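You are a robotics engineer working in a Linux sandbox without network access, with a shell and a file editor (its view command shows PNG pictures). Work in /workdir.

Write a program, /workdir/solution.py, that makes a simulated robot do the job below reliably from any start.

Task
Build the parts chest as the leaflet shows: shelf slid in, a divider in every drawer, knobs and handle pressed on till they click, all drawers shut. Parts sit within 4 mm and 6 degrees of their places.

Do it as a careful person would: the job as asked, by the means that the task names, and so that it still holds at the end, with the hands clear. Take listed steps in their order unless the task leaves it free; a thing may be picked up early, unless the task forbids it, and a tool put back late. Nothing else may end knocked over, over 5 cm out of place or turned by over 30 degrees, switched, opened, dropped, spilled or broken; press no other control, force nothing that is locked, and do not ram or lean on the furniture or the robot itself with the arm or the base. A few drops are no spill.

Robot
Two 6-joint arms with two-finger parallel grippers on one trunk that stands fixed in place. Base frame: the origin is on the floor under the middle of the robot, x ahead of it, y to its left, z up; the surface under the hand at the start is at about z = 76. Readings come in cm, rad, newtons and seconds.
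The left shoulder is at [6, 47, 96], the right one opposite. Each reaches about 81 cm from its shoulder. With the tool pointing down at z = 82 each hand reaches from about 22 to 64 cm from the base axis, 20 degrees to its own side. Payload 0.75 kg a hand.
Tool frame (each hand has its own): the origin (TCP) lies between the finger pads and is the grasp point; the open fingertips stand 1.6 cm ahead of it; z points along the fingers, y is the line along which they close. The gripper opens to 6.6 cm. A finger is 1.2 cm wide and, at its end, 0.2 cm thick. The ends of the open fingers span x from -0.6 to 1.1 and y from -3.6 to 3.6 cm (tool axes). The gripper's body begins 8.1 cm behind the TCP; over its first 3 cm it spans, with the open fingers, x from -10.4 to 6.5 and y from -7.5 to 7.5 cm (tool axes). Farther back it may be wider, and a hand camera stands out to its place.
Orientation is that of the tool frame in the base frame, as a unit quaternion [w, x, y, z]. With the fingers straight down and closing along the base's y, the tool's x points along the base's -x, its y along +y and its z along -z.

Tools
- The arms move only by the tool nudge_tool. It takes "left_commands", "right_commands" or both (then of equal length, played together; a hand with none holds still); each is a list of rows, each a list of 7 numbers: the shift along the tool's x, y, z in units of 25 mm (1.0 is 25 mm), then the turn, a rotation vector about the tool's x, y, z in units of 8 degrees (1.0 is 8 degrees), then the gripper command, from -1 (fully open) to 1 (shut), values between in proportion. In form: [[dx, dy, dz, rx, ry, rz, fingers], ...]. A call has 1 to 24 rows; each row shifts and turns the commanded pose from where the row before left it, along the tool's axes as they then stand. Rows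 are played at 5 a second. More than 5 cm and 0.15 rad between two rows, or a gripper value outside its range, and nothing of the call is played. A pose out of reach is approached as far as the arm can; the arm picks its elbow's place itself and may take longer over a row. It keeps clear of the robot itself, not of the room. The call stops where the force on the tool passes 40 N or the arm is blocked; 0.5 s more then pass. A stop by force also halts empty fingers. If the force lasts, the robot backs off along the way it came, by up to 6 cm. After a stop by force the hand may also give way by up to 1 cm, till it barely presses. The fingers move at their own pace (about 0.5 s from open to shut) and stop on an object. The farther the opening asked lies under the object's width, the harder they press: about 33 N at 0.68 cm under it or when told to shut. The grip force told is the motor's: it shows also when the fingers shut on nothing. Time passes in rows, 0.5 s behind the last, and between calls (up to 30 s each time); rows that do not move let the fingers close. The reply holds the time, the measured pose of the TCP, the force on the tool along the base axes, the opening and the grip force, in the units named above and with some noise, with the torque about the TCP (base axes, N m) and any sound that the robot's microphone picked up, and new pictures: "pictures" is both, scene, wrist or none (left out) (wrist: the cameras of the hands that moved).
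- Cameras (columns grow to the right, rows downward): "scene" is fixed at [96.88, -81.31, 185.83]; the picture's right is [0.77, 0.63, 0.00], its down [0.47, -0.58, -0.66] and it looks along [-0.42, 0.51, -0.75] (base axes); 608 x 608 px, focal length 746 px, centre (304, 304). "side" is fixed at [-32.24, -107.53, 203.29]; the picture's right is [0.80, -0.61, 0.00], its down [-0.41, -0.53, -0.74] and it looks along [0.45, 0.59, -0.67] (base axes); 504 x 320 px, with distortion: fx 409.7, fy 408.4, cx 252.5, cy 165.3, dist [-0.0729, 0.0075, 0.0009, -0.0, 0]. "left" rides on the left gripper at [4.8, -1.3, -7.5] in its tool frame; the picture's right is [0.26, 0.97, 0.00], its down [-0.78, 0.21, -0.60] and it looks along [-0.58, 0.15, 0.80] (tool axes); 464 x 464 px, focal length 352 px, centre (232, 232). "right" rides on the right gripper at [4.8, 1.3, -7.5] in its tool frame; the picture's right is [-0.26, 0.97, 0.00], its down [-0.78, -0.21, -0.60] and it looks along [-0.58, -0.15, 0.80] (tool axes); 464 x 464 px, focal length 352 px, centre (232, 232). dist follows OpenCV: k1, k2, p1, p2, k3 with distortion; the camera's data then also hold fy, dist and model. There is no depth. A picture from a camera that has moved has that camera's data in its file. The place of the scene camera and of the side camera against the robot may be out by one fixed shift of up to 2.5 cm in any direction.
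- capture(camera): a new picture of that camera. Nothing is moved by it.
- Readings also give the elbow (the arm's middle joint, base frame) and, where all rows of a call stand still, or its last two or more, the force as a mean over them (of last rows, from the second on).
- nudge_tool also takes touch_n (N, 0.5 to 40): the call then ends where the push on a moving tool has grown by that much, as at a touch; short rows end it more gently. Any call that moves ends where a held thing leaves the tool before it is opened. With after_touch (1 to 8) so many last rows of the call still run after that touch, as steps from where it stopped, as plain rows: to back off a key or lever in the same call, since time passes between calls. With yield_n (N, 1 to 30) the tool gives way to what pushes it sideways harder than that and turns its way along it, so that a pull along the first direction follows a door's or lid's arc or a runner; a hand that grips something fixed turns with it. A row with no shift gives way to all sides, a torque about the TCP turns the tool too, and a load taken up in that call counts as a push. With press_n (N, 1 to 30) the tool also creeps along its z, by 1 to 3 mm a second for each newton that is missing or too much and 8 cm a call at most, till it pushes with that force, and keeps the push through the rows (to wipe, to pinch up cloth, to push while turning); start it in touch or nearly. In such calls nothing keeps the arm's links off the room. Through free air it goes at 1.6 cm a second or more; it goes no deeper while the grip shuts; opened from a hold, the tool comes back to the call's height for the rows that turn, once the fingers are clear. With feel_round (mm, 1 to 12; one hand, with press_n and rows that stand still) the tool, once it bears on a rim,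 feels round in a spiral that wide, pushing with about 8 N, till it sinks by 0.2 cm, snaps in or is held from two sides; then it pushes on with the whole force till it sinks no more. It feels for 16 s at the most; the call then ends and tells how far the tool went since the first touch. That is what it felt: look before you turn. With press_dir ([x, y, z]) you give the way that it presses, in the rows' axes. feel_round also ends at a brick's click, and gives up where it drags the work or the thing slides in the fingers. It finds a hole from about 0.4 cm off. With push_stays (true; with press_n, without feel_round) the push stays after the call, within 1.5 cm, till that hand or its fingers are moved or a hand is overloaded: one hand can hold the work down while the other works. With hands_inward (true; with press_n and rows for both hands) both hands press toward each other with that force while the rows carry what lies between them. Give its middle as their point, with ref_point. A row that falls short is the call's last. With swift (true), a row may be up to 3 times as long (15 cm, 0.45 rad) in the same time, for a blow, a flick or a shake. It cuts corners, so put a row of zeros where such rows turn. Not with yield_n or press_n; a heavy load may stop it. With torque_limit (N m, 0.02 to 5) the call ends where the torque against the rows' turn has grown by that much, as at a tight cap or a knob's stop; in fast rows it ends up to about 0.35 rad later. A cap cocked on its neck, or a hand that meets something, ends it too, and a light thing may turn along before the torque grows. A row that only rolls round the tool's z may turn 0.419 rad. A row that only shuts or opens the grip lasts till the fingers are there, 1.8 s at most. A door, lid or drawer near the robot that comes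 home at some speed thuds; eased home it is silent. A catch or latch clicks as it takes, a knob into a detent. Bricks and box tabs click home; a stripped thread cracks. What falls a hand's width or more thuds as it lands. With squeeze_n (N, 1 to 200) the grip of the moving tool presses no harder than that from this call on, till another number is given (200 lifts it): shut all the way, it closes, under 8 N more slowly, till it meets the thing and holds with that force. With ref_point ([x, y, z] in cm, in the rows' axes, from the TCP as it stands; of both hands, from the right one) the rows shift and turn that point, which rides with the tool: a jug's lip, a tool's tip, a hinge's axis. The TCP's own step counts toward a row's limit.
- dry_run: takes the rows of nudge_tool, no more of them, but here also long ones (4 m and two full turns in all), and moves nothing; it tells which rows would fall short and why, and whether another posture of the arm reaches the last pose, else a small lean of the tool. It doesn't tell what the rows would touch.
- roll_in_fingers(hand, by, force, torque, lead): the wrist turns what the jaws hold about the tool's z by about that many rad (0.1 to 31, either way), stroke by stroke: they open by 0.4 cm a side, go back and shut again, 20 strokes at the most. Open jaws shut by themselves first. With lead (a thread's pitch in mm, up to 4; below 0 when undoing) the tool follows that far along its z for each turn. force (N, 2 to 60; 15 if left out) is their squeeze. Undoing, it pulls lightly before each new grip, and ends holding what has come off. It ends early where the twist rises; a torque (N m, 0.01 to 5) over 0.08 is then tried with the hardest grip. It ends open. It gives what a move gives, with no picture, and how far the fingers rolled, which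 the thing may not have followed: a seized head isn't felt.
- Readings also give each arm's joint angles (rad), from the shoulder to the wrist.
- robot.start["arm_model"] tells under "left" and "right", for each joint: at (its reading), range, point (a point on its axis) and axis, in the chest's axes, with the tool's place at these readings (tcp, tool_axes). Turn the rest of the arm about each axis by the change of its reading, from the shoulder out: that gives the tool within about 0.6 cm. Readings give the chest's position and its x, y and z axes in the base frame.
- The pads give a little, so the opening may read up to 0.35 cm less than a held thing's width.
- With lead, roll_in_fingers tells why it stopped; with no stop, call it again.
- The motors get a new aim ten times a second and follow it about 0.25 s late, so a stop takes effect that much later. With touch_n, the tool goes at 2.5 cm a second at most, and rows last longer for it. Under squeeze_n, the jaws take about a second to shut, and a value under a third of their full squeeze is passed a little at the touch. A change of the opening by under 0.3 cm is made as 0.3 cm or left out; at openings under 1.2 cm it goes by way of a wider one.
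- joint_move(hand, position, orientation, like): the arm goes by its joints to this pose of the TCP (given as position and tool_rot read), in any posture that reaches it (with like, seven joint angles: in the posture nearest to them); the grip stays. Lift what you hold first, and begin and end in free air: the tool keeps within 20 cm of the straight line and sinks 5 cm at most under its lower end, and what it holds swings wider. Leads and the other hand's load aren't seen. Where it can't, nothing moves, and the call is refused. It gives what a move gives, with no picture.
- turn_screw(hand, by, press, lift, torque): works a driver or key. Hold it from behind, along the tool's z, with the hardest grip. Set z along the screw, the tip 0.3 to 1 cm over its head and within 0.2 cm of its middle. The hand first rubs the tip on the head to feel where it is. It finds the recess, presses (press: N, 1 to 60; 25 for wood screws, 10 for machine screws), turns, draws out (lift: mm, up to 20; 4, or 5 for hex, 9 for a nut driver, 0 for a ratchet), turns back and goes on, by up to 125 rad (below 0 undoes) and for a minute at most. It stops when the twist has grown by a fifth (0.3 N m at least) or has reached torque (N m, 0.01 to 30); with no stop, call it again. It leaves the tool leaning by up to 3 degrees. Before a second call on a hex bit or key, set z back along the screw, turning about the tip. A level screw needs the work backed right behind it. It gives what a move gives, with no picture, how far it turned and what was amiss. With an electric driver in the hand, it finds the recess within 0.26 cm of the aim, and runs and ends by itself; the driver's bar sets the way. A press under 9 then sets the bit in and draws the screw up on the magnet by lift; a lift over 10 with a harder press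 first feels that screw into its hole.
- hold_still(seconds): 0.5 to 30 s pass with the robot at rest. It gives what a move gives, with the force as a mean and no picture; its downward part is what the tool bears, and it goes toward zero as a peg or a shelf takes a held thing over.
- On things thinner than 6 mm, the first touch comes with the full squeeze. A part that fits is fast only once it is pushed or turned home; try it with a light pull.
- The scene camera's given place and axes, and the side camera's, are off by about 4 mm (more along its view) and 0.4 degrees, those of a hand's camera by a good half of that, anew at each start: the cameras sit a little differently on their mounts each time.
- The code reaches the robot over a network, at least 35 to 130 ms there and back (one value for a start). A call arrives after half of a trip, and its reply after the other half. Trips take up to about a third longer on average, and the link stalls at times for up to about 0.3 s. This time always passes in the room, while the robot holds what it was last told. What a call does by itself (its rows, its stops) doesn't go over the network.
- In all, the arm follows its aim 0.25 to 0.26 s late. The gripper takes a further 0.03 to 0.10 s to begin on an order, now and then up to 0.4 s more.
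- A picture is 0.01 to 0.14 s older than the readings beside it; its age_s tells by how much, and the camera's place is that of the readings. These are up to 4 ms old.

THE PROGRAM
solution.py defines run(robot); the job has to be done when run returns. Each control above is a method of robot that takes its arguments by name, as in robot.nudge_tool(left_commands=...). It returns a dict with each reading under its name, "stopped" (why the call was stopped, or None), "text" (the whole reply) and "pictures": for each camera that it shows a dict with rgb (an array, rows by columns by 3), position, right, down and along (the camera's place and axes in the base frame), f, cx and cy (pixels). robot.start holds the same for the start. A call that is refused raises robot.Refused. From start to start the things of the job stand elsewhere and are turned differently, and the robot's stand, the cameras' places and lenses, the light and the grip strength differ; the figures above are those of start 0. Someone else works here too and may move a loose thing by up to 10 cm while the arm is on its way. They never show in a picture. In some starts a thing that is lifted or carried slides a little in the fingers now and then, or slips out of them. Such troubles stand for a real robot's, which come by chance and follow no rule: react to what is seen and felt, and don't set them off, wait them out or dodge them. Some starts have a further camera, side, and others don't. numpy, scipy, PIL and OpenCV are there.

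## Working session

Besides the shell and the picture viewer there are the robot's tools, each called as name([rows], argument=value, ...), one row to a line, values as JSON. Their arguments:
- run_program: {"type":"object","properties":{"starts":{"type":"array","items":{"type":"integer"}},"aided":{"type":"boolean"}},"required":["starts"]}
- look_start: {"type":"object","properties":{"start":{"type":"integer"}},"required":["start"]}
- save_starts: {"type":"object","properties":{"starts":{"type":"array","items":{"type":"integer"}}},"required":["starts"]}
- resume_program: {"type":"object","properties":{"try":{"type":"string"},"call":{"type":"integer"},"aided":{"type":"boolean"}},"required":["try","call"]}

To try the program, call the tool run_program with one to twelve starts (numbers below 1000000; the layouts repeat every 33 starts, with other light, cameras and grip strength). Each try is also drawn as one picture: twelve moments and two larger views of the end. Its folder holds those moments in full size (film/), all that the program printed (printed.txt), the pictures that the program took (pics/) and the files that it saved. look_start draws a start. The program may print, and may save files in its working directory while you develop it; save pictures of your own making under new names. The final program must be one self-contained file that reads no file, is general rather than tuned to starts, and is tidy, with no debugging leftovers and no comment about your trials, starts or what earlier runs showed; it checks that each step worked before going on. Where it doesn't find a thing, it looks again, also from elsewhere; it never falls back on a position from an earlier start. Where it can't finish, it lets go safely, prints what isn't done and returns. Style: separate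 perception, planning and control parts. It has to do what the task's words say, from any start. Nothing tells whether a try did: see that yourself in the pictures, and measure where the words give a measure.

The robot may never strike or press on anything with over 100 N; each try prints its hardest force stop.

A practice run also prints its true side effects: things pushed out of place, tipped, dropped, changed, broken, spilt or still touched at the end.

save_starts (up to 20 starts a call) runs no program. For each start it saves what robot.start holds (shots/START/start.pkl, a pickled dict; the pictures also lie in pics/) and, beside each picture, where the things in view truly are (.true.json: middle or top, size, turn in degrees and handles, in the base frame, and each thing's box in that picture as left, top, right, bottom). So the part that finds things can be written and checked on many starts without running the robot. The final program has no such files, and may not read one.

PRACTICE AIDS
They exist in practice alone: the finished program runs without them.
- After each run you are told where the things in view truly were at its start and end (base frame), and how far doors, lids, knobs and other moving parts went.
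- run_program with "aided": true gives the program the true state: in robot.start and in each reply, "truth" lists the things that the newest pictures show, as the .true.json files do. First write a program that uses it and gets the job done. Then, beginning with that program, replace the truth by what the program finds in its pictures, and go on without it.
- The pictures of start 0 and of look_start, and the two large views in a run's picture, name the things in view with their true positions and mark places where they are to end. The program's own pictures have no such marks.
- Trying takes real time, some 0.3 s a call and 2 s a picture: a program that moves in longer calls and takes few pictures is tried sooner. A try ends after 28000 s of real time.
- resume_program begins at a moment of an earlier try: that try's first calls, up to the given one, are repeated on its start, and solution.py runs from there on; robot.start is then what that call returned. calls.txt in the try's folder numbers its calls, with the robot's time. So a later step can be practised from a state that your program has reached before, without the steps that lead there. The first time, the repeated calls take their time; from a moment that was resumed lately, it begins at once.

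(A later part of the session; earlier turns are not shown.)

```bash
cd /workdir/dev; cat src/70*
```

```text
# ---------------------------------------------------------------------------
# Control: looking for things, taking them and putting them down
# ---------------------------------------------------------------------------

# TCP x, distance to the hand's own side, z; then yaw, pitch and lean toward the middle, in degrees
TOUR = [((36, 3, 101), (5, 0, 0)), ((44, 8, 101), (55, 5, 0)), ((50, 12, 98), (-70, -10, 22)),
        ((50, 12, 102), (35, 14, 0)), ((33, 18, 102), (10, -16, 0)), ((51, 22, 103), (25, 0, 0)),
        ((45, 30, 94), (120, -12, -25)), ((33, 33, 102), (10, -18, 0)), ((43, 42, 103), (15, 10, 0)),
        ((42, 60, 99), (85, -8, -12)), ((35, 54, 102), (0, -10, 6)), ((43, 40, 95), (-80, -5, 12))]
PARKED = ((30, 38, 104), (15, 0, 0))
MOST_SLIDE = 1.3


class Moved(Failure):
    """A thing is found to stand otherwise than the plan supposed."""


def stop_pose(hand, stop):
    (x, y, z), (yaw, pitch, lean) = stop
    sign = hand.arm.sign
    return pose((x, sign * y, z), tool_axes(-sign * yaw * DEG, pitch * DEG, -sign * lean * DEG))


class Worker:
    """The robot with what it knows of the bench."""

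    def __init__(self, rig):
        self.rig, self.world = rig, World()
        self.right, self.left = self.hands = rig.hands["right"], rig.hands["left"]

    @property
    def held(self):
        return [hand.held for hand in self.hands if hand.held]

    @property
    def free_hands(self):
        return [hand for hand in self.hands if not hand.held]

    @property
    def free_arms(self):
        return [hand.arm for hand in self.free_hands]

    def other(self, hand):
        return self.left if hand is self.right else self.right

    def relief(self, *without):
        return Relief(self.world, *self.held, *without)

    def go(self, hand, goal, opening=None, **options):
        """Moves a hand through free air, clear of the things and of the other hand, and opens it on the way."""
        rising, crossing, landing = plan_path(hand.arm, self.relief(), self.other(hand).body, hand.tool, goal,
                                              [hand.opening] + [opening] * bool(opening), hand.held, hand.hold)
        hand.refuge = None
        if rising:
            hand.follow(rising)
        if opening:
            hand.set_opening(opening)
        if landing:
            hand.follow(crossing)
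            hand.steer(crossing[-1][-1], 0.3, 1, turn=2 * DEG)
        reply = hand.follow(landing or crossing, **options)
        hand.refuge = goal
        return reply

    def park(self, hand):
        if distance(hand.tool, stop_pose(hand, PARKED)) > 5:
            self.go(hand, stop_pose(hand, PARKED))

    def travel(self, hand, goal, opening=None, **options):
        if not self.other(hand).held:
            with contextlib.suppress(NoWay):
                self.park(self.other(hand))
        return self.go(hand, goal, opening, **options)

    def travel_and_look(self, hand, goal, opening=None):
        return self.rig.views(self.travel(hand, goal, opening, rest=1, pictures="wrist"))[0]

    def tour(self):
        """Pictures of the bench from high above it, taken by the hands that are free."""
        views = []
        for hand in self.free_hands:
            hand.set_opening(FULL_OPENING)
            hand.refuge = None
        for stops in zip(TOUR, TOUR[6:] + TOUR[:6]):
            paths = {hand: [swing(hand.arm, hand.tool, stop_pose(hand, stop))]
                     for hand, stop in zip(self.hands, stops) if not hand.held}
            views += self.rig.views(self.rig.follow(paths, rest=2, pictures="wrist"))
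        keep("tour", views)
        return views

    def peeks(self, places):
        """Pictures of some places on the bench from low down, from each hand that can get them."""
        views, sights = [], np.c_[places, np.full(len(places), TABLE_Z + KNOB_RADIUS)]
        for hand in self.free_hands:
            with contextlib.suppress(NoWay):
                parked = body_balls(self.other(hand).arm, stop_pose(self.other(hand), PARKED), FULL_OPENING)
                goal = plan_watch(hand.arm, self.relief(), Solids(self.world.placed()),
                                  [self.other(hand).body if self.other(hand).held else parked], sights, [-Z])
                views.append(self.travel_and_look(hand, goal))
        keep("peek", views)
        return views

    def survey(self):
        """Takes stock of the bench; where parts are lacking it looks again from elsewhere."""
        world, views = self.world, self.tour()
        if world.edge is None:
            gap, count = calibrate({hand.side: hand.arm for hand in self.hands}, views)
            log("calibration", gap, count)
            if gap > 0.25 or count < 100:
                raise Failure("the hands' pictures of the bench do not agree")
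            for hand in self.hands:
                hand.arm.bench_colour = bench_colour([view for view in views if view.arm is hand.arm])
        take_stock(world, views, self.held)
        places = [thing.frame[None, :2, 3] for thing in world.lost] + [world.blind[::20]] * bool(len(world.blind))
        more = [view for spot in places for view in self.peeks(spot)]
        if more:
            take_stock(world, views + more, self.held)
        for hand in self.free_hands:
            self.park(hand)

    def blockers(self, view, *without):
        """What may hide things in a picture, but for the fingers of the hand that took it."""
        return ([entry for entry in self.world.placed(*without) if entry[0] in (CASE, DRAWER, SHELF, DIVIDER, KNOB)]
                + [(hand_shape(round(hand.opening, 1)), hand.tool) for hand in self.hands if hand.arm is not view.arm])

    def measure(self, thing, view):
        """The frame of a thing on the bench as one camera sees it; what is known of its place follows."""
        frame = fit_standing(thing, view, self.blockers(view, thing))
        if frame is None:
            self.world.lose(thing)
            raise Failure(f"the {thing.shape.name} is not where it was")
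        thing.frame = frame if thing.askew or thing.shape is SHELF else along_bench(thing.frame, frame)
        return frame

    def measure_hold(self, hand, view):
        """Finds the thing between the fingers anew, and tells whether it shows there.

        The case only swivels, and rights itself as it is set down.
        """
        thing = hand.held
        if thing.shape is CASE:
            return True
        frame = fit_held(thing, view.tool @ hand.hold, view, self.blockers(view, thing))
        if frame is not None:
            thing.frame, hand.hold = frame, inverse(view.tool) @ frame
        return frame is not None

    def check_hold(self, hand, view):
        """A drawer that has slid to the very fingertips has to be put down and taken again."""
        seen = self.measure_hold(hand, view)
        if hand.held.shape is DRAWER and not (seen and distance(inverse(hand.hold), hand.grip.pose) < MOST_SLIDE):
            raise Failure("the drawer has slid in the fingers")

    def close_on(self, hand, thing, grip):
        hand.grip, planned = grip, thing.frame
        over, up = clearing_height(thing, grip), planned[:3, 2] if grip in WALL_GRIPS else Z
        view = self.travel_and_look(hand, hovering(planned @ grip.approach, over + 1.7, up), grip.opening)
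        for last in (False, True):
            seen = self.measure(thing, view)
            change = difference(planned, seen)
            if np.linalg.norm(change[:3]) > 1.2 or np.linalg.norm(change[3:]) > 12 * DEG:
                hand.move(hand.refuge)
                hand.grip = None
                raise Moved(f"the {thing.shape.name} has moved")
            goal = seen @ grip.approach
            hand.steer(hovering(goal, over, up), 0.15, 3)
            view = None if last else hand.look()
        hand.steer(goal, 0.15, 3, step=1.0)
        log("at grip", dd(goal, hand.tool))
        hand.open_to(0)
        log("closed", hand.opening)
        if not hand.feels_thing():
            raise Failure(f"the fingers missed the {thing.shape.name}")
        off = difference(inverse(hand.tool) @ seen, inverse(grip.approach))
        hand.held, hand.hold = thing, nudged(inverse(grip.pose), -off * (1, 0, 1, 0, 1, 0))

    def take(self, hand, thing, grip):
        log("TAKE", thing.shape.name, hand.side, grip.tips, grip.yaw, grip.pitch, grip.lean, desc(thing.frame))
        self.close_on(hand, thing, grip)
        for part in thing.parts(SHELF) + thing.parts(DRAWER):
            part.home, part.shaken = False, (part.shaken or part.home) and not thing.parts(DRAWER)
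        before, after = (apply(frame, thing.underside)[:, 2].min() for frame in (thing.frame, hand.tool @ hand.hold))
        hand.refuge = hand.origin = hand.arm.within_reach(shifted(hand.tool, Z * (1.9 + max(0.0, before - after))))
        hand.steer(hand.origin, 0.4, 3, step=1.0, turn=2.5 * DEG)
        self.check_hold(hand, hand.look())

    def put(self, hand, frame):
        thing = hand.held
        log("PUT", thing.shape.name, desc(frame))
        above = hand.arm.within_reach(shifted(setting_down(frame[None], hand.hold, hand.grip.opening)[0], Z * 1.6))
        try:
            self.measure_hold(hand, self.travel_and_look(hand, above))
        except NoWay:
            self.world.shunned.append(frame)
            raise
        goal = setting_down(frame[None], hand.hold, hand.grip.opening)[0]
        hand.move(shifted(goal, Z * 0.4), 1.0)
        hand.bear([shifted(goal, -Z * (0.5 if thing.shape is CASE else 0.1))], 0.5)
        thing.frame = along_bench(frame, hand.tool @ hand.hold)
        hand.refuge = hand.arm.within_reach(hovering(hand.tool, clearing_height(thing, hand.grip) + 1.7))
        hand.release()
        self.measure(thing, hand.move_and_look(hand.refuge))

    def put_down(self, hand, worth=None):
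        for _ in range(5):
            spot = plan_put(hand.arm, self.world, hand.held, hand.hold, hand.grip.opening, worth)
            with contextlib.suppress(NoWay):
                return self.put(hand, spot)
        raise NoWay(f"no clear path to put down the {hand.held.shape.name}")

    def carry(self, thing, arm, grip, spot):
        self.take(self.rig.hands[arm.side], thing, grip)
        self.put(self.rig.hands[arm.side], spot)
        thing.setbacks = min(thing.setbacks, 1)

    def make_room(self, thing, plan, *spared):
        """Moves a neighbour that hinders a plan for a thing."""
        others = [other for other in self.world.things if movable(other) and other not in (thing, *spared, *self.held)]
        other, worth = plan_room(self.free_arms, self.world, thing, others, plan)
        log("MAKE ROOM for", thing.shape.name, other.shape.name)
        self.shift(other, worth, thing, *spared)

    def make_room_at(self, thing, worth):
        """Moves a neighbour for whose sake nothing can be done with a thing where it stands."""
        def plan(world):
            if worth(Relief(world, thing), thing.frame[None])[0] == np.inf:
                raise NoWay(f"no room at the {thing.shape.name}")
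        self.make_room(thing, plan)

    def open_up(self, thing, worth):
        """If nothing can be done with a thing where it stands, moves a neighbour or, failing that, the thing."""
        for _ in range(4):
            if worth(self.relief(thing), thing.frame[None])[0] < np.inf:
                return
            try:
                self.make_room_at(thing, worth)
            except NoWay:
                self.shift(thing, worth)

    def shift(self, thing, worth, *spared):
        """Moves a thing, in as many moves as that takes, to a place where worth is low."""
        def plan(world):
            return plan_move(self.free_arms, world, thing, worth)

        for _ in range(12):
            try:
                move = plan(self.world)
            except NoWay:
                if len(spared) > 1:
                    raise
                self.make_room(thing, plan, *spared)
                continue
            if move is None:
                return
            clearing = thing.shape is CASE and plan_clearing(self.free_arms, self.world, thing, move[2])
            if clearing:
                log("MAKE WAY", clearing[0].shape.name)
                self.shift(*clearing, thing)
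                continue
            with contextlib.suppress(Moved):
                self.carry(thing, *move)
        raise Failure(f"the {thing.shape.name} does not get where it is needed")

    def best_way(self, thing, ways):
        """The hand and the grip of the best of the ways (arm, grip, cost of going on) to take a thing."""
        costs = way_costs(ways, self.relief(thing), thing.frame[None])[0]
        if costs.min() == np.inf:
            raise NoWay(f"no way to take the {thing.shape.name}")
        arm, grip, _ = ways[costs.argmin()]
        return self.rig.hands[arm.side], grip

    def fetch(self, thing, ways):
        """Takes a thing in one of the ways, after moving it if need be; returns the hand."""
        if not ways:
            raise NoWay(f"no way to fit the {thing.shape.name}")
        for _ in range(3):
            self.shift(thing, functools.partial(readiness, ways))
            hand, grip = self.best_way(thing, ways)
            with contextlib.suppress(Moved):
                self.take(hand, thing, grip)
                return hand
        raise Failure(f"the {thing.shape.name} keeps moving")

    def press(self, hands, way, point, forces, twist=0.0):
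        """Pushes harder and harder until it clicks, and tells if it did. A second hand backs the work.

        If that does not do it, a twist under the load may free a pin that binds.
        """
        clicks = self.rig.clicks

        def push(force):
            reply = self.rig.play({hand: hand.rows_to_push(sign * force * way, point)
                                   for hand, sign in zip(hands, (1, -1))})
            log("PUSH", force, hands[0].tool[:3, 3], reply.get(hands[0].side + "_wrist_force"), extras(reply))
            return reply["stopped"]

        for force in forces:
            if push(force) or self.rig.clicks > clicks:
                break
        else:
            if twist:
                self.rig.play({hand: hand.rows_to_twist(twist * way, point) if hand is hands[0] else []
                               for hand in hands})
                log("PUSH twist", self.rig.clicks > clicks)
        push(0)
        return self.rig.clicks > clicks

    def back_out(self, hand):
        """Brings a hand into free air after a failure; if it has no thing any more, that is lost."""
        if hand.grip:
            hand.arm.setbacks[hand.grip] += 1
            if hand.held and not hand.feels_thing():
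                hand.held.frame = hand.tool @ hand.hold
                self.world.lose(hand.held)
            if hand.held not in self.world.things:
                hand.release()
        hand.push = np.zeros(6)
        with contextlib.suppress(Failure):
            hand.move(hand.arm.within_reach(shifted(hand.tool, 2 * Z)) if hand.refuge is None else hand.refuge)

    def regroup(self):
        """Frees the hands and looks the bench over. A divider would not stand, so it stays in the hand."""
        for hand in self.hands:
            self.back_out(hand)
        for hand in self.hands:
            if hand.held and hand.held.shape is DIVIDER:
                self.travel(hand, hand.arm.within_reach(shifted(hand.origin, 2.5 * Z)))
            elif hand.held:
                self.put_down(hand)
        for hand in self.free_hands:
            self.withdraw(hand)
        self.survey()

    def withdraw(self, hand):
        """Parks a hand, by way of a place straight above if no path is found."""
        try:
            self.park(hand)
        except NoWay:
            hand.move(hand.arm.within_reach(shifted(hand.tool, 6 * Z)))
            self.park(hand)

    def let_go(self):
        """Puts down whatever the hands hold and takes them out of the way."""
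        for hand in self.hands:
            with contextlib.suppress(*MISHAPS):
                self.back_out(hand)
                if hand.held:
                    self.put_down(hand)
            with contextlib.suppress(*MISHAPS):
                if hand.held:
                    lowering = straight(hand.tool, shifted(hand.tool, -12 * Z), 0.5)
                    self.rig.play({hand: hand.rows_along([lowering])}, touch_n=6)
                    hand.release()
                self.withdraw(hand)
```

```bash
cd /workdir/dev; cat src/25*; cat src/47*
```

```text
# ---------------------------------------------------------------------------
# The parts' shapes. A part's x runs from its front to its back, its z upward.
# ---------------------------------------------------------------------------


class Shape:
    """Solid boxes, and the edges that show in pictures, cut into short pieces.

    An edge is (start, end, radius); one with a radius is the axis of a rod whose outline shows.
    A lump is a cloud of points on a round body whose outline shows.
    Boxes that stand for rods hide only what lies behind their cores, which are smaller by the inset.
    The emphasis tells how much a change of lightness, of warmth and of greenness counts as an edge.
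    """

    def __init__(self, name, boxes, edges, piece=1.0, opaque=True, lumps=(), inset=0.0, emphasis=(1, 1, 1)):
        self.name, self.opaque, self.lumps, self.inset, self.emphasis = name, opaque, list(lumps), inset, emphasis
        bounds = np.sort(np.array(boxes, float).reshape(-1, 3, 2), axis=2)
        self.centres, self.halves = bounds.mean(2), np.diff(bounds, axis=2)[..., 0] / 2
        self.low, self.high = bounds[..., 0].min(0, initial=0), bounds[..., 1].max(0, initial=0)
        self.middle = (self.low + self.high) / 2
        pieces = []
        for start, end, radius in edges:
            start, end = np.array(start, float), np.array(end, float)
            count = max(1, round(np.linalg.norm(end - start) / piece))
            pieces += [np.r_[start + (end - start) * (index + 0.5) / count, (end - start) / count, side]
                       for index in range(count) for side in {radius, -radius}]
        pieces = np.reshape(pieces, (-1, 7))
        self.points, self.spans, self.radii = pieces[:, :3], pieces[:, 3:6], pieces[:, 6]

    def underside(self):
        """Points on the bottom and round the top of the box that holds the shape."""
        xs, ys = (np.linspace(low, high, int((high - low) / 1.6) + 2) for low, high in zip(self.low, self.high[:2]))
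        return np.array([(x, y, self.low[2]) for x in xs for y in ys]
                        + [(x, y, self.high[2]) for x in xs[[0, -1]] for y in ys[[0, -1]]])

    def resting(self, attitude):
        """Its frame over the origin when it touches the ground in some attitude, and the block that it then fills."""
        half = np.abs(attitude) @ (self.high - self.middle)
        return pose(half * Z - attitude @ self.middle, attitude), block(self.name, *half * (1, 1, 2))

    def joined(self, other, offset, marked=True):
        """This shape with another set square into it, whose edges count only if it is marked."""
        whole = copy.copy(self)
        if other.opaque:
            whole.centres = np.vstack([self.centres, other.centres + offset])
            whole.halves = np.vstack([self.halves, other.halves])
        if marked:
            whole.points = np.vstack([self.points, other.points + offset])
            whole.spans, whole.radii = np.vstack([self.spans, other.spans]), np.r_[self.radii, other.radii]
            whole.lumps = self.lumps + [lump + offset for lump in other.lumps]
        return whole


def strokes(*points, radius=0.0):
    return [(start, end, radius) for start, end in zip(points, points[1:])]


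def loop(*points):
    return strokes(*points, points[0])


def level_loop(x0, x1, half_width, z):
    return loop((x0, -half_width, z), (x1, -half_width, z), (x1, half_width, z), (x0, half_width, z))


def circle(centre, radius, u, v, count=10):
    reach = radius * (1 + 3.3 / count ** 2)
    return loop(*[centre + reach * (math.cos(angle) * u + math.sin(angle) * v)
                  for angle in np.arange(count) * 2 * math.pi / count])


def lathed(*profile):
    return np.array([(x, radius * math.cos(angle), radius * math.sin(angle))
                     for x, radius in profile for angle in np.arange(0, 360, 15) * DEG])


def both_sides(edges):
    flip = np.array([1, -1, 1])
    return edges + [(start * flip, end * flip, radius) for start, end, radius in edges]


def block_edges(half_depth, half_width, height):
    return (level_loop(-half_depth, half_depth, half_width, height)
            + level_loop(-half_depth, half_depth, half_width, 0)
            + both_sides([((x, half_width, 0), (x, half_width, height), 0.0)
                          for x in (-half_depth, half_depth)]))


def paired(x0, x1, y0, y1, z0, z1):
    return [(x0, x1, y0, y1, z0, z1), (x0, x1, -y0, -y1, z0, z1)]


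def block(name, half_depth, half_width, height):
    return Shape(name, [(-half_depth, half_depth, -half_width, half_width, 0, height)],
                 block_edges(half_depth, half_width, height))


CASE_FRONT, CASE_FLOOR, CASE_LEDGE, CASE_TOP, SOCKET_TOP = -4.45, 1.35, 5.48, 9.85, 10.7
BAY_PITCH, SOCKET_Y = 5.58, 4.0
SHELF_PLATE, RIB_Y, RIB_TOP = 0.12, 2.79, 1.5
SILL_EDGES = ([edge for z in (1.23, CASE_FLOOR) for edge in strokes((-4.45, -8.35, z), (-4.45, 8.35, z))]
              + both_sides([((-4.33, y, CASE_FLOOR), (-4.33, y, 2.73), 0.0) for y in (2.73, 2.85)]))
CASE = Shape(
    "case",
    [(-4.45, 4.45, -8.5, 8.5, 0, CASE_FLOOR), (-4.45, 4.45, -8.5, 8.5, 9.72, CASE_TOP),
     (4.3, 4.45, -8.5, 8.5, 0, CASE_TOP), *paired(-4.45, 4.45, 8.35, 8.5, 0, CASE_TOP),
     *paired(-0.55, 0.55, 3.45, 4.55, CASE_TOP, SOCKET_TOP)],
    block_edges(4.45, 8.5, CASE_TOP) + SILL_EDGES + strokes((-4.45, -8.35, 9.72), (-4.45, 8.35, 9.72))
    + both_sides(circle((0, SOCKET_Y, SOCKET_TOP), 0.7, X, Y, 8) + circle((0, SOCKET_Y, SOCKET_TOP), 0.35, X, Y, 6)
                 + strokes((0, SOCKET_Y, 10.0), (0, SOCKET_Y, 10.65), radius=0.7)),
    piece=1.4)

SHELF = Shape(
    "shelf",
    [(-4.2, 4.2, -8.2, 8.2, 0, SHELF_PLATE), *paired(-4.2, 4.2, 2.72, 2.84, 0, RIB_TOP)],
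    both_sides(strokes((-4.2, 0, SHELF_PLATE), (-4.2, 7.95, SHELF_PLATE), (-3.6, 8.2, SHELF_PLATE),
                       (3.6, 8.2, SHELF_PLATE), (4.2, 7.95, SHELF_PLATE), (4.2, 0, SHELF_PLATE))
               + strokes((-4.2, 2.72, SHELF_PLATE), (-4.2, 2.72, RIB_TOP), (4.2, 2.72, RIB_TOP),
                         (4.2, 2.72, SHELF_PLATE))
               + strokes((-4.2, 0, 0), (-4.2, 7.95, 0)) + strokes((4.2, 0, 0), (4.2, 7.95, 0))
               + strokes((-4.2, 2.84, SHELF_PLATE), (-4.2, 2.84, RIB_TOP), (4.2, 2.84, RIB_TOP),
                         (4.2, 2.84, SHELF_PLATE))),
    piece=1.3)

DRAWER_END, DRAWER_SIDE, DRAWER_TOP, DRAWER_WALL = 4.16, 2.52, 3.6, 0.12
GROOVE = np.array([0.3, 0.0, DRAWER_WALL])
HOLE = np.array([-DRAWER_END, 0.0, 1.8])
DRAWER = Shape(
    "drawer",
    [(-4.16, 4.16, -2.52, 2.52, 0, 0.12), (-4.16, -4.04, -2.6, 2.6, 0, 3.6), (4.04, 4.16, -2.52, 2.52, 0, 3.6),
     *paired(-4.16, 4.16, 2.4, 2.52, 0, 3.6)],
    [edge for x, y in ((-DRAWER_END, 2.6), (DRAWER_END, DRAWER_SIDE))
     for edge in loop((x, -y, 0), (x, y, 0), (x, y, DRAWER_TOP), (x, -y, DRAWER_TOP))]
    + both_sides([((-4.04, DRAWER_SIDE, z), (DRAWER_END, DRAWER_SIDE, z), 0.0) for z in (0, DRAWER_TOP)])
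    + level_loop(-4.04, 4.04, 2.4, DRAWER_TOP) + circle(HOLE, 0.38, Y, Z, 8))

# A dropped drawer may come to rest aslant on something, on an end or on a side
SLANTS = [DRAWER.resting(rotation(sign * tilt * DEG * axis))[0]
          for sign in (1, -1) for axis, tilt in ((Y, 9), (Y, 19), (X, 14), (X, 28))]
TUMBLES = [DRAWER.resting(rotation(sign * 90 * DEG * axis)) for sign in (1, -1) for axis in (X, Y)]

DIVIDER_TOP = 3.2
DIVIDER = Shape(
    "divider",
    [(-0.08, 0.08, -2.35, 2.35, 0, DIVIDER_TOP)],
    [edge for x in (-0.08, 0.08) for edge in loop((x, -2.35, 0), (x, 2.35, 0), (x, 2.35, 3.2), (x, -2.35, 3.2))],
    piece=0.8)

KNOB_RADIUS, KNOB_LENGTH, PIN_LENGTH = 0.8, 1.6, 0.8
KNOB = Shape(
    "knob", [(-KNOB_LENGTH, 0, -0.8, 0.8, -0.8, 0.8), (0, PIN_LENGTH, -0.3, 0.3, -0.3, 0.3)], [], opaque=False,
    lumps=[lathed((-1.6, 0.66), (-1.53, 0.76), (-1.4, 0.81), (-1.0, 0.82), (-0.55, 0.81), (0, 0.68)),
           lathed((0, 0.31), (0.3, 0.31), (0.6, 0.31), (0.8, 0.18))])

WIRE_RADIUS, BAR_Z, HANDLE_PIN = 0.46, 2.55, 0.7
COLLAR, PIN = lathed((0, 0.6), (0.2, 0.6), (0.3, 0.5)), lathed((0, 0.28), (-0.3, 0.28), (-0.56, 0.28), (-0.72, 0.17))
HANDLE = Shape(
    "handle",
    [(-0.46, 0.46, -3.8, 3.8, 2.1, 3.0), *paired(-0.5, 0.5, 3.5, 4.5, 0, 2.2),
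     *paired(-0.28, 0.28, 3.72, 4.28, -HANDLE_PIN, 0)],
    both_sides(strokes((0, 0, BAR_Z), (0, 2.8, BAR_Z), (0, 3.4, 2.39), (0, 3.84, 1.95), (0, 4, 1.35), (0, 4, 0.4),
                       radius=WIRE_RADIUS)),
    piece=0.5, inset=0.13, emphasis=(0.5, 2, 1.3),
    lumps=[lump[:, ::-1] + Y * y for y in (-SOCKET_Y, SOCKET_Y) for lump in (COLLAR, PIN)])
HANDLE_LYING, HANDLE_STANDING = pose((BAR_Z, 0, 0.62), rot_y(-93.5 * DEG)), pose(Z * HANDLE_PIN)

CASE_MARKS = Shape(
    "floor and ribs", [],
    SILL_EDGES + both_sides(strokes((-4.3, RIB_Y, 2.73), (3.0, RIB_Y, 2.73))
                            + strokes((-4.3, 8.35, CASE_FLOOR), (3.0, 8.35, CASE_FLOOR))), opaque=False)
DRAWER_MARKS = Shape(
    "hole and groove", [],
    circle(HOLE, 0.38, Y, Z, 10)
    + both_sides([((x, y, 0.6), (x, y, 3.2), 0.0) for x, y in ((0.44, 2.05), (0.72, 2.05), (0.72, 2.4))]),
    opaque=False)

RACK = block("rack", 3.2, 10.1, 1.6)
SLOTS = [pose((0, y, 0.8), rot_z(math.pi / 2)) for y in 3.2 * np.arange(-2.5, 3)]
LONG_STRIP = block("long strip", 2.0, 11.75, 1.2)
SHORT_STRIP = block("short strip", 2.0, 5.5, 1.2)
REST = Shape("rest", [*paired(-4.0, 4.0, 4.3, 5.8, 0, 1.6), (-1.2, 1.2, -4.3, 4.3, 0, 0.8)],
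             both_sides(loop((-4, 4.3, 1.6), (4, 4.3, 1.6), (4, 5.8, 1.6), (-4, 5.8, 1.6))))
LEAFLET_LEAN = 22 * DEG
LEAFLET = Shape("leaflet", [(0, 8, -21, 21, -1, 30.6)],
                loop((0, -21, 0.4), (0, 21, 0.4), (0, 21, 30.6), (0, -21, 30.6)), piece=2.5, opaque=False)


@functools.lru_cache
def hand_shape(opening):
    """A hand as it hides things from the other hand's camera."""
    depths = np.array([1.6, 0.6, -0.6, -2.0, -3.6, -7.7])
    low, high, inner, outer = (np.interp(-depths, -FINGER[:, 0], column) for column in FINGER.T[1:])
    fingers = [box for k in range(1, len(depths))
               for box in paired(low[k] - 0.1, high[k] + 0.1, opening / 2 + inner[k - 1], opening / 2 + outer[k] + 0.1,
                                 depths[k], depths[k - 1])]
    return Shape("hand", fingers + [(-3.9, 2.3, -7.7, 7.7, -10.4, -7.6), (2, 6.7, -3, 3, -10, -7.2),
                                    (-12, -3, -3.2, 3.2, -14.3, -9.5), (-4.1, 3, -3.2, 3.2, -23, -10)], [])
# ---------------------------------------------------------------------------
# Perception: keeping stock of what stands where
# ---------------------------------------------------------------------------

STOCK = {LEAFLET: 1, CASE: 1, LONG_STRIP: 1, RACK: 1, SHORT_STRIP: 1,
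         DIVIDER: 6, DRAWER: 6, SHELF: 1, REST: 1, KNOB: 6, HANDLE: 1}
PARTS = (CASE, SHELF, DIVIDER, KNOB, DRAWER, HANDLE)
UPRIGHT = math.cos(3 * DEG)


class Thing:
    """A loose thing or a part of one. The frames of its fitted parts are told in its own.

    A shelf is shaken if its case has been carried since it was first home.
    """

    def __init__(self, shape):
        self.shape, self.frame, self.fitted = shape, np.eye(4), []
        self.seat, self.home, self.shaken, self.setbacks = None, False, False, 0

    def placed(self, frame=None):
        frame = self.frame if frame is None else frame
        return [(self.shape, frame)] + [entry for part in self.fitted for entry in part.placed(frame @ part.frame)]

    @property
    def look(self):
        """The shape that it shows. Drawers have too much play in their bays to serve as marks of the case."""
        whole = self.shape
        for part in self.fitted:
            whole = whole.joined(part.look, part.frame[:3, 3], part.home and part.shape not in (DRAWER, HANDLE))
        return whole

    def parts(self, shape):
        return [part for part in self.fitted if part.shape is shape]

    @property
    def askew(self):
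        return self.shape is DRAWER and bool(self.frame[2, 2] < UPRIGHT)

    @property
    def radius(self):
        return float(np.linalg.norm(self.shape.high[:2]))

    @property
    def underside(self):
        return np.vstack([apply(seat, shape.underside) for shape, seat in self.placed(np.eye(4))
                          if shape is self.shape or shape is KNOB])


class World:
    """The things on the bench and in the hands, and those that have gone from their last known places.

    Shunned are the frames to which no path has been found in the present step.
    """

    def __init__(self):
        self.things, self.lost, self.shunned = [], [], []
        self.edge, self.clutter, self.blind = None, np.zeros((0, 2)), np.zeros((0, 2))

    def all(self, shape):
        return [thing for thing in self.things if thing.shape is shape]

    def placed(self, *without):
        return [entry for thing in self.things if thing not in without for entry in thing.placed()]

    def lacking(self, shape):
        entries = self.placed() + [entry for thing in self.lost for entry in thing.placed()[1:]]
        return STOCK[shape] - sum(entry[0] is shape for entry in entries)

    def lose(self, thing):
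        if thing in self.things:
            self.things.remove(thing)
            self.lost.append(thing)

    def regain(self, thing):
        self.lost.remove(thing)
        self.things.append(thing)

    def nearest_lost(self, shape, frame):
        """The distance to the nearest lost thing of a shape, and that thing."""
        return min(((distance(thing.frame, frame), thing) for thing in self.lost if thing.shape is shape),
                   key=lambda entry: entry[0], default=(math.inf, None))

    def fit(self, part, target, seat, short=0 * Z):
        self.things.remove(part)
        part.seat, part.frame = seat, shifted(seat, short)
        part.home, part.shaken = not np.any(short), False
        target.fitted.append(part)

    def unfit(self, part, target):
        target.fitted.remove(part)
        part.frame = target.frame @ part.frame
        self.lost.append(part)


def confirm_things(world, finder, held):
    """Sharpens the poses of the things that the views bear out, and loses those that they deny."""
    for thing in [thing for thing in world.things if thing not in held]:
        frame, support, count = finder.fit(thing.look, thing.frame, level_ways(0.2, 2 * DEG))
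        if thing.shape is KNOB and 0.55 < support < 0.85:
            frame, support, count = refit_knob((frame, support, count), frame, nearest_views(finder.views, frame, 3),
                                               level_ways(0.15, 7 * DEG), finder.blockers(frame))
        log("confirm", thing.shape.name, dd(thing.frame, frame), round(support, 2), count)
        if count >= 12 and support < (0.7 if thing.shape is DRAWER else 0.55):
            world.lose(thing)
        elif count >= 12:
            doubtful = thing.shape in (CASE, DRAWER) and not thing.parts(SHELF)
            thing.frame = finder.faced(thing, frame, 6) if doubtful else frame


def search_things(world, finder, shape):
    """Finds those that are lacking of a shape; each is taken for the lost one that was nearest."""
    frames = finder.find(shape, world.lacking(shape))
    for frame in sorted(frames, key=lambda found: world.nearest_lost(shape, found)[0]):
        known = world.nearest_lost(shape, frame)[1]
        thing = known or Thing(shape)
        if shape in (CASE, DRAWER):
            frame = finder.faced(thing, frame, 100 if thing.parts(SHELF) else 6 if known or shape is DRAWER else 0)
        log("found", shape.name, desc(frame), known and dd(known.frame, frame))
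        thing.frame = frame
        for divider in thing.parts(DIVIDER):
            divider.home &= frame[2, 2] > 0.7
        if known:
            world.lost.remove(known)
        world.things.append(thing)


def take_stock(world, views, held=()):
    finder = Finder(views, world)
    world.edge = world.edge or finder.bench_edge()
    confirm_things(world, finder, held)
    for shape in STOCK:
        if world.lacking(shape) > 0:
            search_things(world, finder, shape)
        for thing in [thing for thing in world.lost if thing.shape is shape and shape not in PARTS]:
            world.regain(thing)
    if not held:
        world.clutter = finder.clutter()
        world.blind = finder.blind_spots() if any(map(world.lacking, PARTS)) else np.zeros((0, 2))
```

```bash
cd /workdir/dev; cat src/45*; cat src/48*
```

```text
# ---------------------------------------------------------------------------
# Perception: finding things by their colour in charts of the bench
# ---------------------------------------------------------------------------

WHOLE_BENCH = np.array([(30.0, -76.0), (86.0, 68.0)])


class Chart:
    """Several views laid over each other on a level grid; columns run along x and rows along y."""

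    def __init__(self, views, area=WHOLE_BENCH, cell=0.35):
        self.views, self.corner, self.cell = views, np.array(area[0], float), cell
        self.size = tuple(int(count) for count in (area[1] - self.corner) / cell)
        self.places = self.corner + cell * np.stack(np.meshgrid(*map(np.arange, self.size)), -1)

    def cell_at(self, frame):
        return tuple(np.round((frame[:2, 3] - self.corner) / self.cell).astype(int)[::-1])

    def share(self, stuff, height, prior=0.0):
        """How far the views agree that each cell at a height shows a stuff, and the weight of those views."""
        total, weight = np.zeros((2, *self.size[::-1]), np.float32)
        for view in self.views:
            homography = view.level_homography(self.corner, self.cell, TABLE_Z + height)
            columns, rows = (np.arange(count, dtype=np.float32) for count in self.size)
            depth = (homography[2, 0] * columns + homography[2, 2]).astype(np.float32) \
                + (homography[2, 1] * rows).astype(np.float32)[:, None]
            usable = view.clear if stuff == "green" else view.clear & (view.stuffs["green"] < 128)
            layers = warp(cv2.merge([view.stuffs[stuff] * usable, usable * 255]), homography, self.size)
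            sharpness = np.where(depth > 1, 30 / np.maximum(depth, 18), 0) ** 3 / 255
            total += sharpness * layers[..., 0]
            weight += sharpness * layers[..., 1]
        return (total + 0.15 * prior) / (weight + 0.15), weight

    def covered(self, outline):
        cells = np.round((np.asarray(outline)[:, :2] - self.corner) / self.cell * 16).astype(np.int32)
        return cv2.fillConvexPoly(np.zeros(self.size[::-1], np.uint8), cv2.convexHull(cells), 1, shift=4) > 0

    def stencil(self, rectangles, yaw, radius):
        image = np.zeros((2 * radius + 1,) * 2, np.uint8)
        for x0, x1, y0, y1 in rectangles:
            corners = np.array([(x0, y0), (x1, y0), (x1, y1), (x0, y1)]) @ rot_z(yaw)[:2, :2].T
            cv2.fillConvexPoly(image, np.round((corners / self.cell + radius) * 16).astype(np.int32), 255, shift=4)
        return image.astype(np.float32)

    def matches(self, share, inside, around, yaws, apart, most, least=0.3):
        """The best poses and scores of a pattern that has the stuff inside and none around it."""
        radius = int(np.max(np.hypot(*np.abs(np.array(around)).reshape(-1, 2, 2).max(2).T)) / self.cell) + 2
        best, turned = np.full(share.shape, -1, np.float32), np.zeros(share.shape)
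        for yaw in yaws:
            core = self.stencil(inside, yaw, radius)
            rim = np.maximum(self.stencil(around, yaw, radius) - cv2.dilate(core, None), 0)
            score = cv2.filter2D(share, -1, core / core.sum() - rim / rim.sum(), borderType=cv2.BORDER_CONSTANT)
            turned[score > best] = yaw
            best = np.maximum(best, score)
        found = []
        while len(found) < most and best.max() > least:
            cell = np.unravel_index(best.argmax(), best.shape)
            found.append((flat_pose(*self.places[cell], turned[cell]), float(best[cell])))
            best[np.linalg.norm(self.places - self.places[cell], axis=2) < apart] = -1
        return found

    def slabs(self, share, shape, most, least=0.3, rim=1.2, step=7.5):
        """Poses and scores of patches with a shape's outline."""
        x, y = shape.high[:2] - self.cell / 2
        return self.matches(share, [(-x, x, -y, y)], [(-x - rim, x + rim, -y - rim, y + rim)],
                            np.arange(-90, 90, step) * DEG, 1.8 * min(x, y), most, least)


def around(frame, reach):
    return frame[:2, 3] + np.array([[-reach], [reach]])


def nearest_views(views, frame, count):
    """The views that show a place, the closest first."""
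    showing = [view for view in views if view.shows(frame[:3, 3] + Z)]
    return sorted(showing, key=lambda view: np.linalg.norm(view.camera[:3, 3] - frame[:3, 3]))[:count]


def footprint(shape, frame, margin=0.0):
    bounds = zip(shape.low - margin, shape.high + margin)
    return apply(frame, list(itertools.product(*bounds)))[:, :2]


def facing_evidence(thing, frame, views, others):
    """By how many pieces of edge the pictures bear out the marks of the front better than at the other end."""
    marks, chance = (CASE_MARKS, 0.68) if thing.shape is CASE else (DRAWER_MARKS, 0.4)
    for part in thing.parts(DIVIDER) + thing.parts(KNOB):
        marks = marks.joined(part.shape, part.frame[:3, 3])

    def evidence(candidate):
        support, count = edge_support(marks, candidate, views, thing.placed(candidate) + others)
        return (support - chance) * count
    return evidence(frame) - evidence(turned(frame))


def best_fits(fits, least, most=1, middle=0 * Z, apart=1.3):
    """The frames of the best supported fits whose middles lie apart."""
    frames = []
    for frame, support, count in sorted(fits, key=lambda fit: 2 / (fit[2] + 1) - fit[1]):
        alone = all(distance(frame @ pose(middle), other @ pose(middle)) > apart for other in frames)
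        if support > least and count >= 12 and alone:
            frames.append(frame)
    return frames[:most]


def aim_knob(views, middle):
    """The fit of a knob that lies on its side near a place: the red body, and the way its steel pin points."""
    chart = Chart(views, around(pose(middle), 2.6), 0.1)
    red, steel = (chart.share(stuff, middle[2] - TABLE_Z)[0] for stuff in ("red", "steel"))
    centre = middle[:2]
    for reach in (1.6, 1.2):
        weights = red ** 4 * (np.linalg.norm(chart.places - centre, axis=2) < reach) + 1e-9
        centre = np.tensordot(weights, chart.places, 2) / weights.sum()
    offsets = chart.places - centre
    pin = steel ** 2 * (np.abs(np.linalg.norm(offsets, axis=2) - 1.3) < 0.3)
    bearings = np.arctan2(offsets[..., 1], offsets[..., 0])
    yaws = np.arange(0, 360, 6) * DEG
    scores = np.array([np.sum(pin * np.exp(12 * np.cos(bearings - yaw) - 12)) for yaw in yaws])
    peaks = np.flatnonzero((scores >= np.roll(scores, 1)) & (scores >= np.roll(scores, -1)))
    fits = [fit_edges(KNOB, flat_pose(*centre, yaws[peak], middle[2]) @ pose(X * KNOB_LENGTH / 2),
                      views[:3], level_ways(0.12, 7 * DEG), count=160)
            for peak in sorted(peaks, key=lambda index: -scores[index])[:3]]
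    return max(fits, key=lambda fit: fit[1])


def refit_knob(fit, frame, views, ways, others=()):
    """A poor fit of a knob, or a clearly better one in which it has turned or rolled from its frame."""
    middle = frame @ pose(-X * KNOB_LENGTH / 2)
    starts = [turned(middle, yaw * DEG) @ pose(X * KNOB_LENGTH / 2) for yaw in range(30, 360, 30)]
    starts.append(aim_knob(views, middle[:3, 3])[0])
    best = max((fit_edges(KNOB, start, views, ways, others, count=160) for start in starts), key=lambda other: other[1])
    return best if best[1] > fit[1] + 0.06 else fit


class Finder:
    """Searches views of the bench for things, leaving out the places of those that are known."""

    def __init__(self, views, world):
        self.views, self.world, self.chart = views, world, Chart(views)
        self.workspace = self.chart.places[..., 0] < 75

    @property
    def known(self):
        return self.world.placed()

    def find(self, shape, most):
        searches = {LEAFLET: self.leaflet, CASE: self.case, DRAWER: self.drawers, SHELF: self.shelf, REST: self.rest,
                    HANDLE: self.handle, KNOB: self.knobs, DIVIDER: self.dividers}
        return searches[shape](most) if shape in searches else self.plank(shape)

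    def share(self, stuff, height, without=(), margin=0.8, prior=0.0):
        """A stuff's share in the chart, blank under the leaflet and under known things of some shapes."""
        share = self.chart.share(stuff, height, prior)[0]
        for shape, frame in self.known:
            if shape is LEAFLET:
                share[self.chart.covered(apply(frame, [(x, y, 0) for x in (1, 40) for y in (-24, 24)]))] = 0
            elif shape in without:
                share[self.chart.covered(footprint(shape, frame, margin))] = 0
        return share

    def blockers(self, frame):
        return [entry for entry in self.known if entry[0] in (CASE, DRAWER) and distance(entry[1], frame) > 1.5]

    def fit(self, shape, frame, ways, count=4, rounds=(1.0, 0.25)):
        views = nearest_views(self.views, frame @ pose(shape.middle), count)
        return fit_edges(shape, frame, views, ways, self.blockers(frame), rounds)

    def faced(self, thing, frame, habit):
        """The frame, turned round if its front shows at the other end; habit favours the way the thing faced."""
        views = self.views if thing.shape is CASE else nearest_views(self.views, frame, 4)
        evidence = facing_evidence(thing, frame, views, self.blockers(frame))
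        return frame if evidence + habit * frame[:3, 0] @ thing.frame[:3, 0] > 0 else turned(frame)

    def leaflet(self, most):
        share = 1 - self.share("bench", 0.3, prior=0.3) ** 0.5
        yaws = np.arange(-30, 31, 3) * DEG
        found = self.chart.matches(share, [(0, 7, -20.5, 20.5)], [(-4, 7, -25, 25)], yaws, 30, most)
        return [fit_edges(LEAFLET, flat @ pose(axes=rot_y(LEAFLET_LEAN)), self.views, level_ways(0.7, 1.5 * DEG))[0]
                for flat, _ in found]

    def case(self, most):
        found = self.chart.slabs(self.share("green", CASE_TOP, prior=0.6) ** 3, CASE, most)
        return best_fits([self.fit(CASE, flat, level_ways(0.5, 3 * DEG), 8) for flat, _ in found], 0.45)

    def drawers(self, most):
        """Only if too few show upright are other attitudes tried."""
        def patches(outline):
            share = self.share("steel", outline.high[2], (CASE, DRAWER, SHELF, RACK), 0.3) ** 1.5
            return [flat for flat, _ in self.chart.slabs(share * self.workspace, outline, most + 4, rim=0.9)]

        level, flats = level_ways(0.3, 4 * DEG), patches(DRAWER)
        fits = [self.fit(DRAWER, flat, level) for flat in flats]
        if len(best_fits(fits, 0.85, most)) < most:
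            ways = level + tilting_ways(0.15, 4 * DEG)
            others = [self.fit(DRAWER, flat @ slant, ways, rounds=(1.0, 0.5, 0.2))
                      for flat, fit in zip(flats, fits) if 0.35 < fit[1] < 0.85 for slant in SLANTS]
            others += [self.fit(DRAWER, flat @ frame, level, rounds=(1.5, 0.6, 0.2))
                       for frame, outline in TUMBLES for flat in patches(outline)[:most + 1]]
            log("drawers", [(desc(f), round(s, 2), c) for f, s, c in sorted(fits + others, key=lambda fit: -fit[1])[:4]])
            fits += [(frame, support - 0.05, count) for frame, support, count in others]
        return best_fits(fits, 0.66, most, DRAWER.middle, 3.3)

    def shelf(self, most):
        """The shelf may lie on the bench, on its rest or aslant with one edge on each."""
        ways = level_ways(0.4, 3 * DEG) + tilting_ways(0.3, 4 * DEG)
        starts = [pose(Z * 0.2), pose(Z * 1.6)]
        starts += [pose(Z * height, rotation(sign * tilt * DEG * axis))
                   for sign in (1, -1) for height, tilt, axis in ((0.9, 11, Y), (1.5, 20, Y), (1.0, 7, X))]
        found = self.chart.slabs(self.share("steel", 1.2, (CASE, DRAWER, RACK)), SHELF, most)
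        return best_fits([self.fit(SHELF, flat @ start, ways, rounds=(1.0, 0.5, 0.2))
                          for start in starts for flat, _ in found], 0.55)

    def handle(self, most):
        """The handle lies on its side or stands on its pins."""
        fits, bar, legs = [], [(-0.2, 0.2, -3.2, 3.2)], [(0.5, 2.6, 3.8, 4.2), (0.5, 2.6, -4.2, -3.8)]
        for stance, bars in ((HANDLE_LYING, bar + legs), (HANDLE_STANDING, bar)):
            share = np.sqrt(self.share("steel", apply(stance, Z * BAR_Z)[2], (CASE, DRAWER, SHELF, RACK), 0.5))
            wide = cv2.morphologyEx(share, cv2.MORPH_OPEN, np.ones((int(2.2 / self.chart.cell),) * 2))
            share[self.chart.places[..., 0] < self.world.edge] = 0
            found = self.chart.matches(np.maximum(share - wide, 0), bars, [(-1.5, bars[-1][1] + 1.5, -5.4, 5.4)],
                                       np.arange(0, 360, 7.5) * DEG, 3, 3, 0.3)
            fits += [self.fit(HANDLE, flat @ stance, level_ways(0.25, 4 * DEG), 6) for flat, _ in found]
        log("handles", [(desc(f), round(s, 2), c) for f, s, c in fits if s > 0.6])
        return best_fits([fit for fit in fits if apply(fit[0], Z * BAR_Z)[0] > self.world.edge + 1], 0.68, most)

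    def knobs(self, most):
        """A knob lies on the bench or on one of the strips."""
        raised = np.any([np.zeros(self.chart.size[::-1], bool)] + [
            self.chart.covered(footprint(*entry)) for entry in self.known if entry[0] in (LONG_STRIP, SHORT_STRIP)], 0)
        heights = KNOB_RADIUS + raised * LONG_STRIP.high[2]
        share = sum(self.share("red", height, (KNOB,), 0.2) * (heights == height) for height in np.unique(heights))
        found = self.chart.matches(share, [(-0.5, 0.5, -0.5, 0.5)], [(-2.2, 2.2, -2.2, 2.2)], [0.0], 1.6, most, 0.4)
        return [aim_knob(nearest_views(self.views, flat, 4), flat[:3, 3] + Z * heights[self.chart.cell_at(flat)])[0]
                for flat, _ in found]

    def dividers(self, most):
        """The dividers stand in the slots of the rack."""
        taken = [frame for shape, frame in self.known if shape is DIVIDER]
        slots = [rack @ slot for shape, rack in self.known if shape is RACK for slot in SLOTS]
        return best_fits([self.fit(DIVIDER, slot, level_ways(0.1, 1 * DEG)) for slot in slots
                          if all(distance(slot, frame) > 1.6 for frame in taken)], 0.5, most)

    def woodwork(self):
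        share = np.sqrt(self.share("wood", 1.3, (LONG_STRIP, RACK, SHORT_STRIP), 1.2, prior=0.1))
        return share * (self.chart.places[..., 1] < 30)

    def plank(self, shape):
        share = self.woodwork()
        if shape is RACK:
            share = cv2.morphologyEx(share, cv2.MORPH_CLOSE, np.ones((4, 4)))
        found = self.chart.slabs(share, shape, 1, step=4)
        return [self.fit(shape, flat, level_ways(0.3, 2 * DEG))[0] for flat, _ in found]

    def rest(self, most):
        """If the rest does not show, it is under the shelf that lies raised."""
        rails = [(-3.8, 3.8, 4.4, 5.7), (-3.8, 3.8, -5.7, -4.4), (-1, 1, -4.4, 4.4)]
        found = self.chart.matches(self.woodwork(), rails, [(-5, 5, -7, 7)], np.arange(-90, 90, 5) * DEG, 9, most, 0.25)
        hidden = [along_bench(flat_pose(0, 0, 0), shelf.frame) for shelf in self.world.all(SHELF)
                  if shelf.frame[2, 3] > TABLE_Z + 0.6]
        return [flat for flat, _ in found] or hidden

    def bench_edge(self):
        """The x at which the bench begins."""
        profile = np.percentile(self.chart.share("bench", 0, prior=0.5)[0], 70, axis=0)
        xs = self.chart.places[0, :, 0]
        return float(np.max(xs[(profile < 0.8) & (xs < 44)], initial=xs[0])) + self.chart.cell

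    def clutter(self):
        """Places of whatever else stands on the bench; its height is not known. In a glare the bench has no colour."""
        chart = self.chart
        share, weight = chart.share("bench", 1.0, prior=0.5)
        foreign = (share + chart.share("glare", 0.0)[0] < 0.3) & (weight > 0.2)
        foreign &= chart.places[..., 0] > self.world.edge + 8
        for shape, frame in self.known:
            foreign &= ~chart.covered(footprint(shape, frame, 3.5))
            if shape is LEAFLET:
                foreign &= ~chart.covered(apply(frame, [(x, y, 0) for x in (1, 40) for y in (-24, 24)]))
        _, labels, sizes, _ = cv2.connectedComponentsWithStats(foreign.astype(np.uint8))
        return chart.places[foreign & (sizes[labels, cv2.CC_STAT_AREA] * chart.cell ** 2 > 25)]

    def blind_spots(self):
        """Places beside the case that it hides from all the views."""
        chart = self.chart
        blind = chart.share("red", KNOB_RADIUS)[1] < 0.25
        return np.vstack([np.zeros((0, 2))] + [
            chart.places[blind & chart.covered(footprint(CASE, frame, 9)) & ~chart.covered(footprint(CASE, frame, 1.2))]
            for shape, frame in self.known if shape is CASE])
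# ---------------------------------------------------------------------------
# Perception: measuring one thing in a picture from close by
# ---------------------------------------------------------------------------


def fit_standing(thing, view, others):
    """The frame of a thing that stands on the bench, or None if it is not near its known place."""
    tilts = tilting_ways(0.15, 1.5 * DEG) if thing.askew or thing.shape is SHELF else tilting_ways(0.08, 0.2 * DEG)
    ways = level_ways(0.3, (6 if thing.shape is KNOB else 3) * DEG) + tilts
    frame, support, count = fit_widely(thing.look, thing.frame, [view], ways, others)
    if thing.shape is KNOB and support < 0.9:
        frame, support, count = refit_knob((frame, support, count), thing.frame, [view], ways, others)
    log("measure", thing.shape.name, desc(frame), dd(thing.frame, frame), round(support, 2), count)
    shot("m", view, thing.placed(frame))
    return frame if support > (0.45 if distance(frame, thing.frame) < 0.4 else 0.62) else None


def slid_frames(thing, frame, tool):
    """Where a thing may be that has slid far between the pads, or has also swivelled under its weight."""
    axis, pads = tool[:3, 1], apply(tool, Z * 0.8)
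    down = unit(axis[2] * axis - Z)
    aside = [shifted(frame, side * 0.8 * cross(down, axis) + drop * down) for side in (-1, 1) for drop in (0, 0.9)]
    lower = [shifted(frame, drop * down) for drop in (0.7, 1.3, 1.9, 2.5)]
    droop = np.sign(cross(apply(frame, thing.shape.middle) - pads, -Z) @ axis) * 16 * DEG
    return aside + lower + [pose(pads, rotation(droop * axis)) @ shifted(low, -pads) for low in lower]


def stray_edges(shape, frame, view):
    """The share of a plain box's outline in a picture that is taken up by edges which are not its own."""
    corners = view.project(apply(frame, list(itertools.product(*zip(shape.low, shape.high)))))[0]
    outline = cv2.convexHull(np.clip(corners, -9000, 9000).astype(np.int32))
    inside = cv2.fillConvexPoly(np.zeros_like(view.clear), outline, 1)
    points, spans = seen_pieces(shape, frame, view, Solids([(shape, frame)]))
    pieces = view.project(np.stack([points - spans / 2, points + spans / 2], 1))[0]
    cv2.polylines(inside, pieces.astype(np.int32), False, 0, 9)
    contrast = np.hypot(*np.gradient(view.tones[..., 0]))[inside & view.clear > 0]
    return float(ramp(contrast, 0.02, 0.05).sum() / (len(contrast) + 1))


def fit_held(thing, frame, view, others):
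    """The frame of the thing between the fingers, which may have slid from a frame; None if it does not show."""
    ways = held_ways(thing.shape, view.tool, frame, 0.2, 3 * DEG)
    fits = [fit_widely(thing.look, frame, [view], ways, others)]
    if fits[0][1] < (0.88 if thing.shape is DRAWER else 0.68) and thing.shape is not HANDLE:
        far = [fit_edges(thing.look, start, [view], ways, others) for start in slid_frames(thing, frame, view.tool)]
        fits += [fit for fit in far if fit[1] > 0.68 and apply(fit[0], thing.underside)[:, 2].min() > TABLE_Z - 0.6]
    if thing.shape is DRAWER:
        fits = [(fitted, support - max(0.0, stray_edges(thing.look, fitted, view) - 0.1), count)
                for fitted, support, count in fits]
    fitted, support, count = max(fits, key=lambda fit: fit[1] - 4 / (fit[2] + 1) + 0.05 * (fit is fits[0]))
    log("hold", thing.shape.name, dd(frame, fitted), round(support, 2), count, len(fits))
    shot("h", view, thing.placed(fitted))
    return fitted if support > 0.55 else None


def fit_seated(part, target, frame, way, view):
    """How far a part is short of its seat on a target at some frame, or None if it does not show there."""
    others = [(target.shape, frame)] + [entry for other in target.fitted if other is not part
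                                        for entry in other.placed(frame @ other.frame) if entry[0].opaque]
    ways = [np.r_[frame[:3, :3] @ axis * (0.3 if axis @ way else 0.07), 0, 0, 0] for axis in np.eye(3)]
    ways.append(np.r_[0, 0, 0, Z * 0.7 * DEG])
    fitted, support, count = fit_widely(part.look, frame @ part.frame, [view], ways, others)
    log("seated", part.shape.name, dd(frame @ part.seat, fitted), round(support, 2), count, true_offset(None, part.shape, target, part.seat))
    shot("home", view, part.placed(fitted))
    shows = support > (0.78 if part.shape is HANDLE else 0.55) and count >= 8
    return float((part.seat - inverse(frame) @ fitted)[:3, 3] @ way) if shows else None
```

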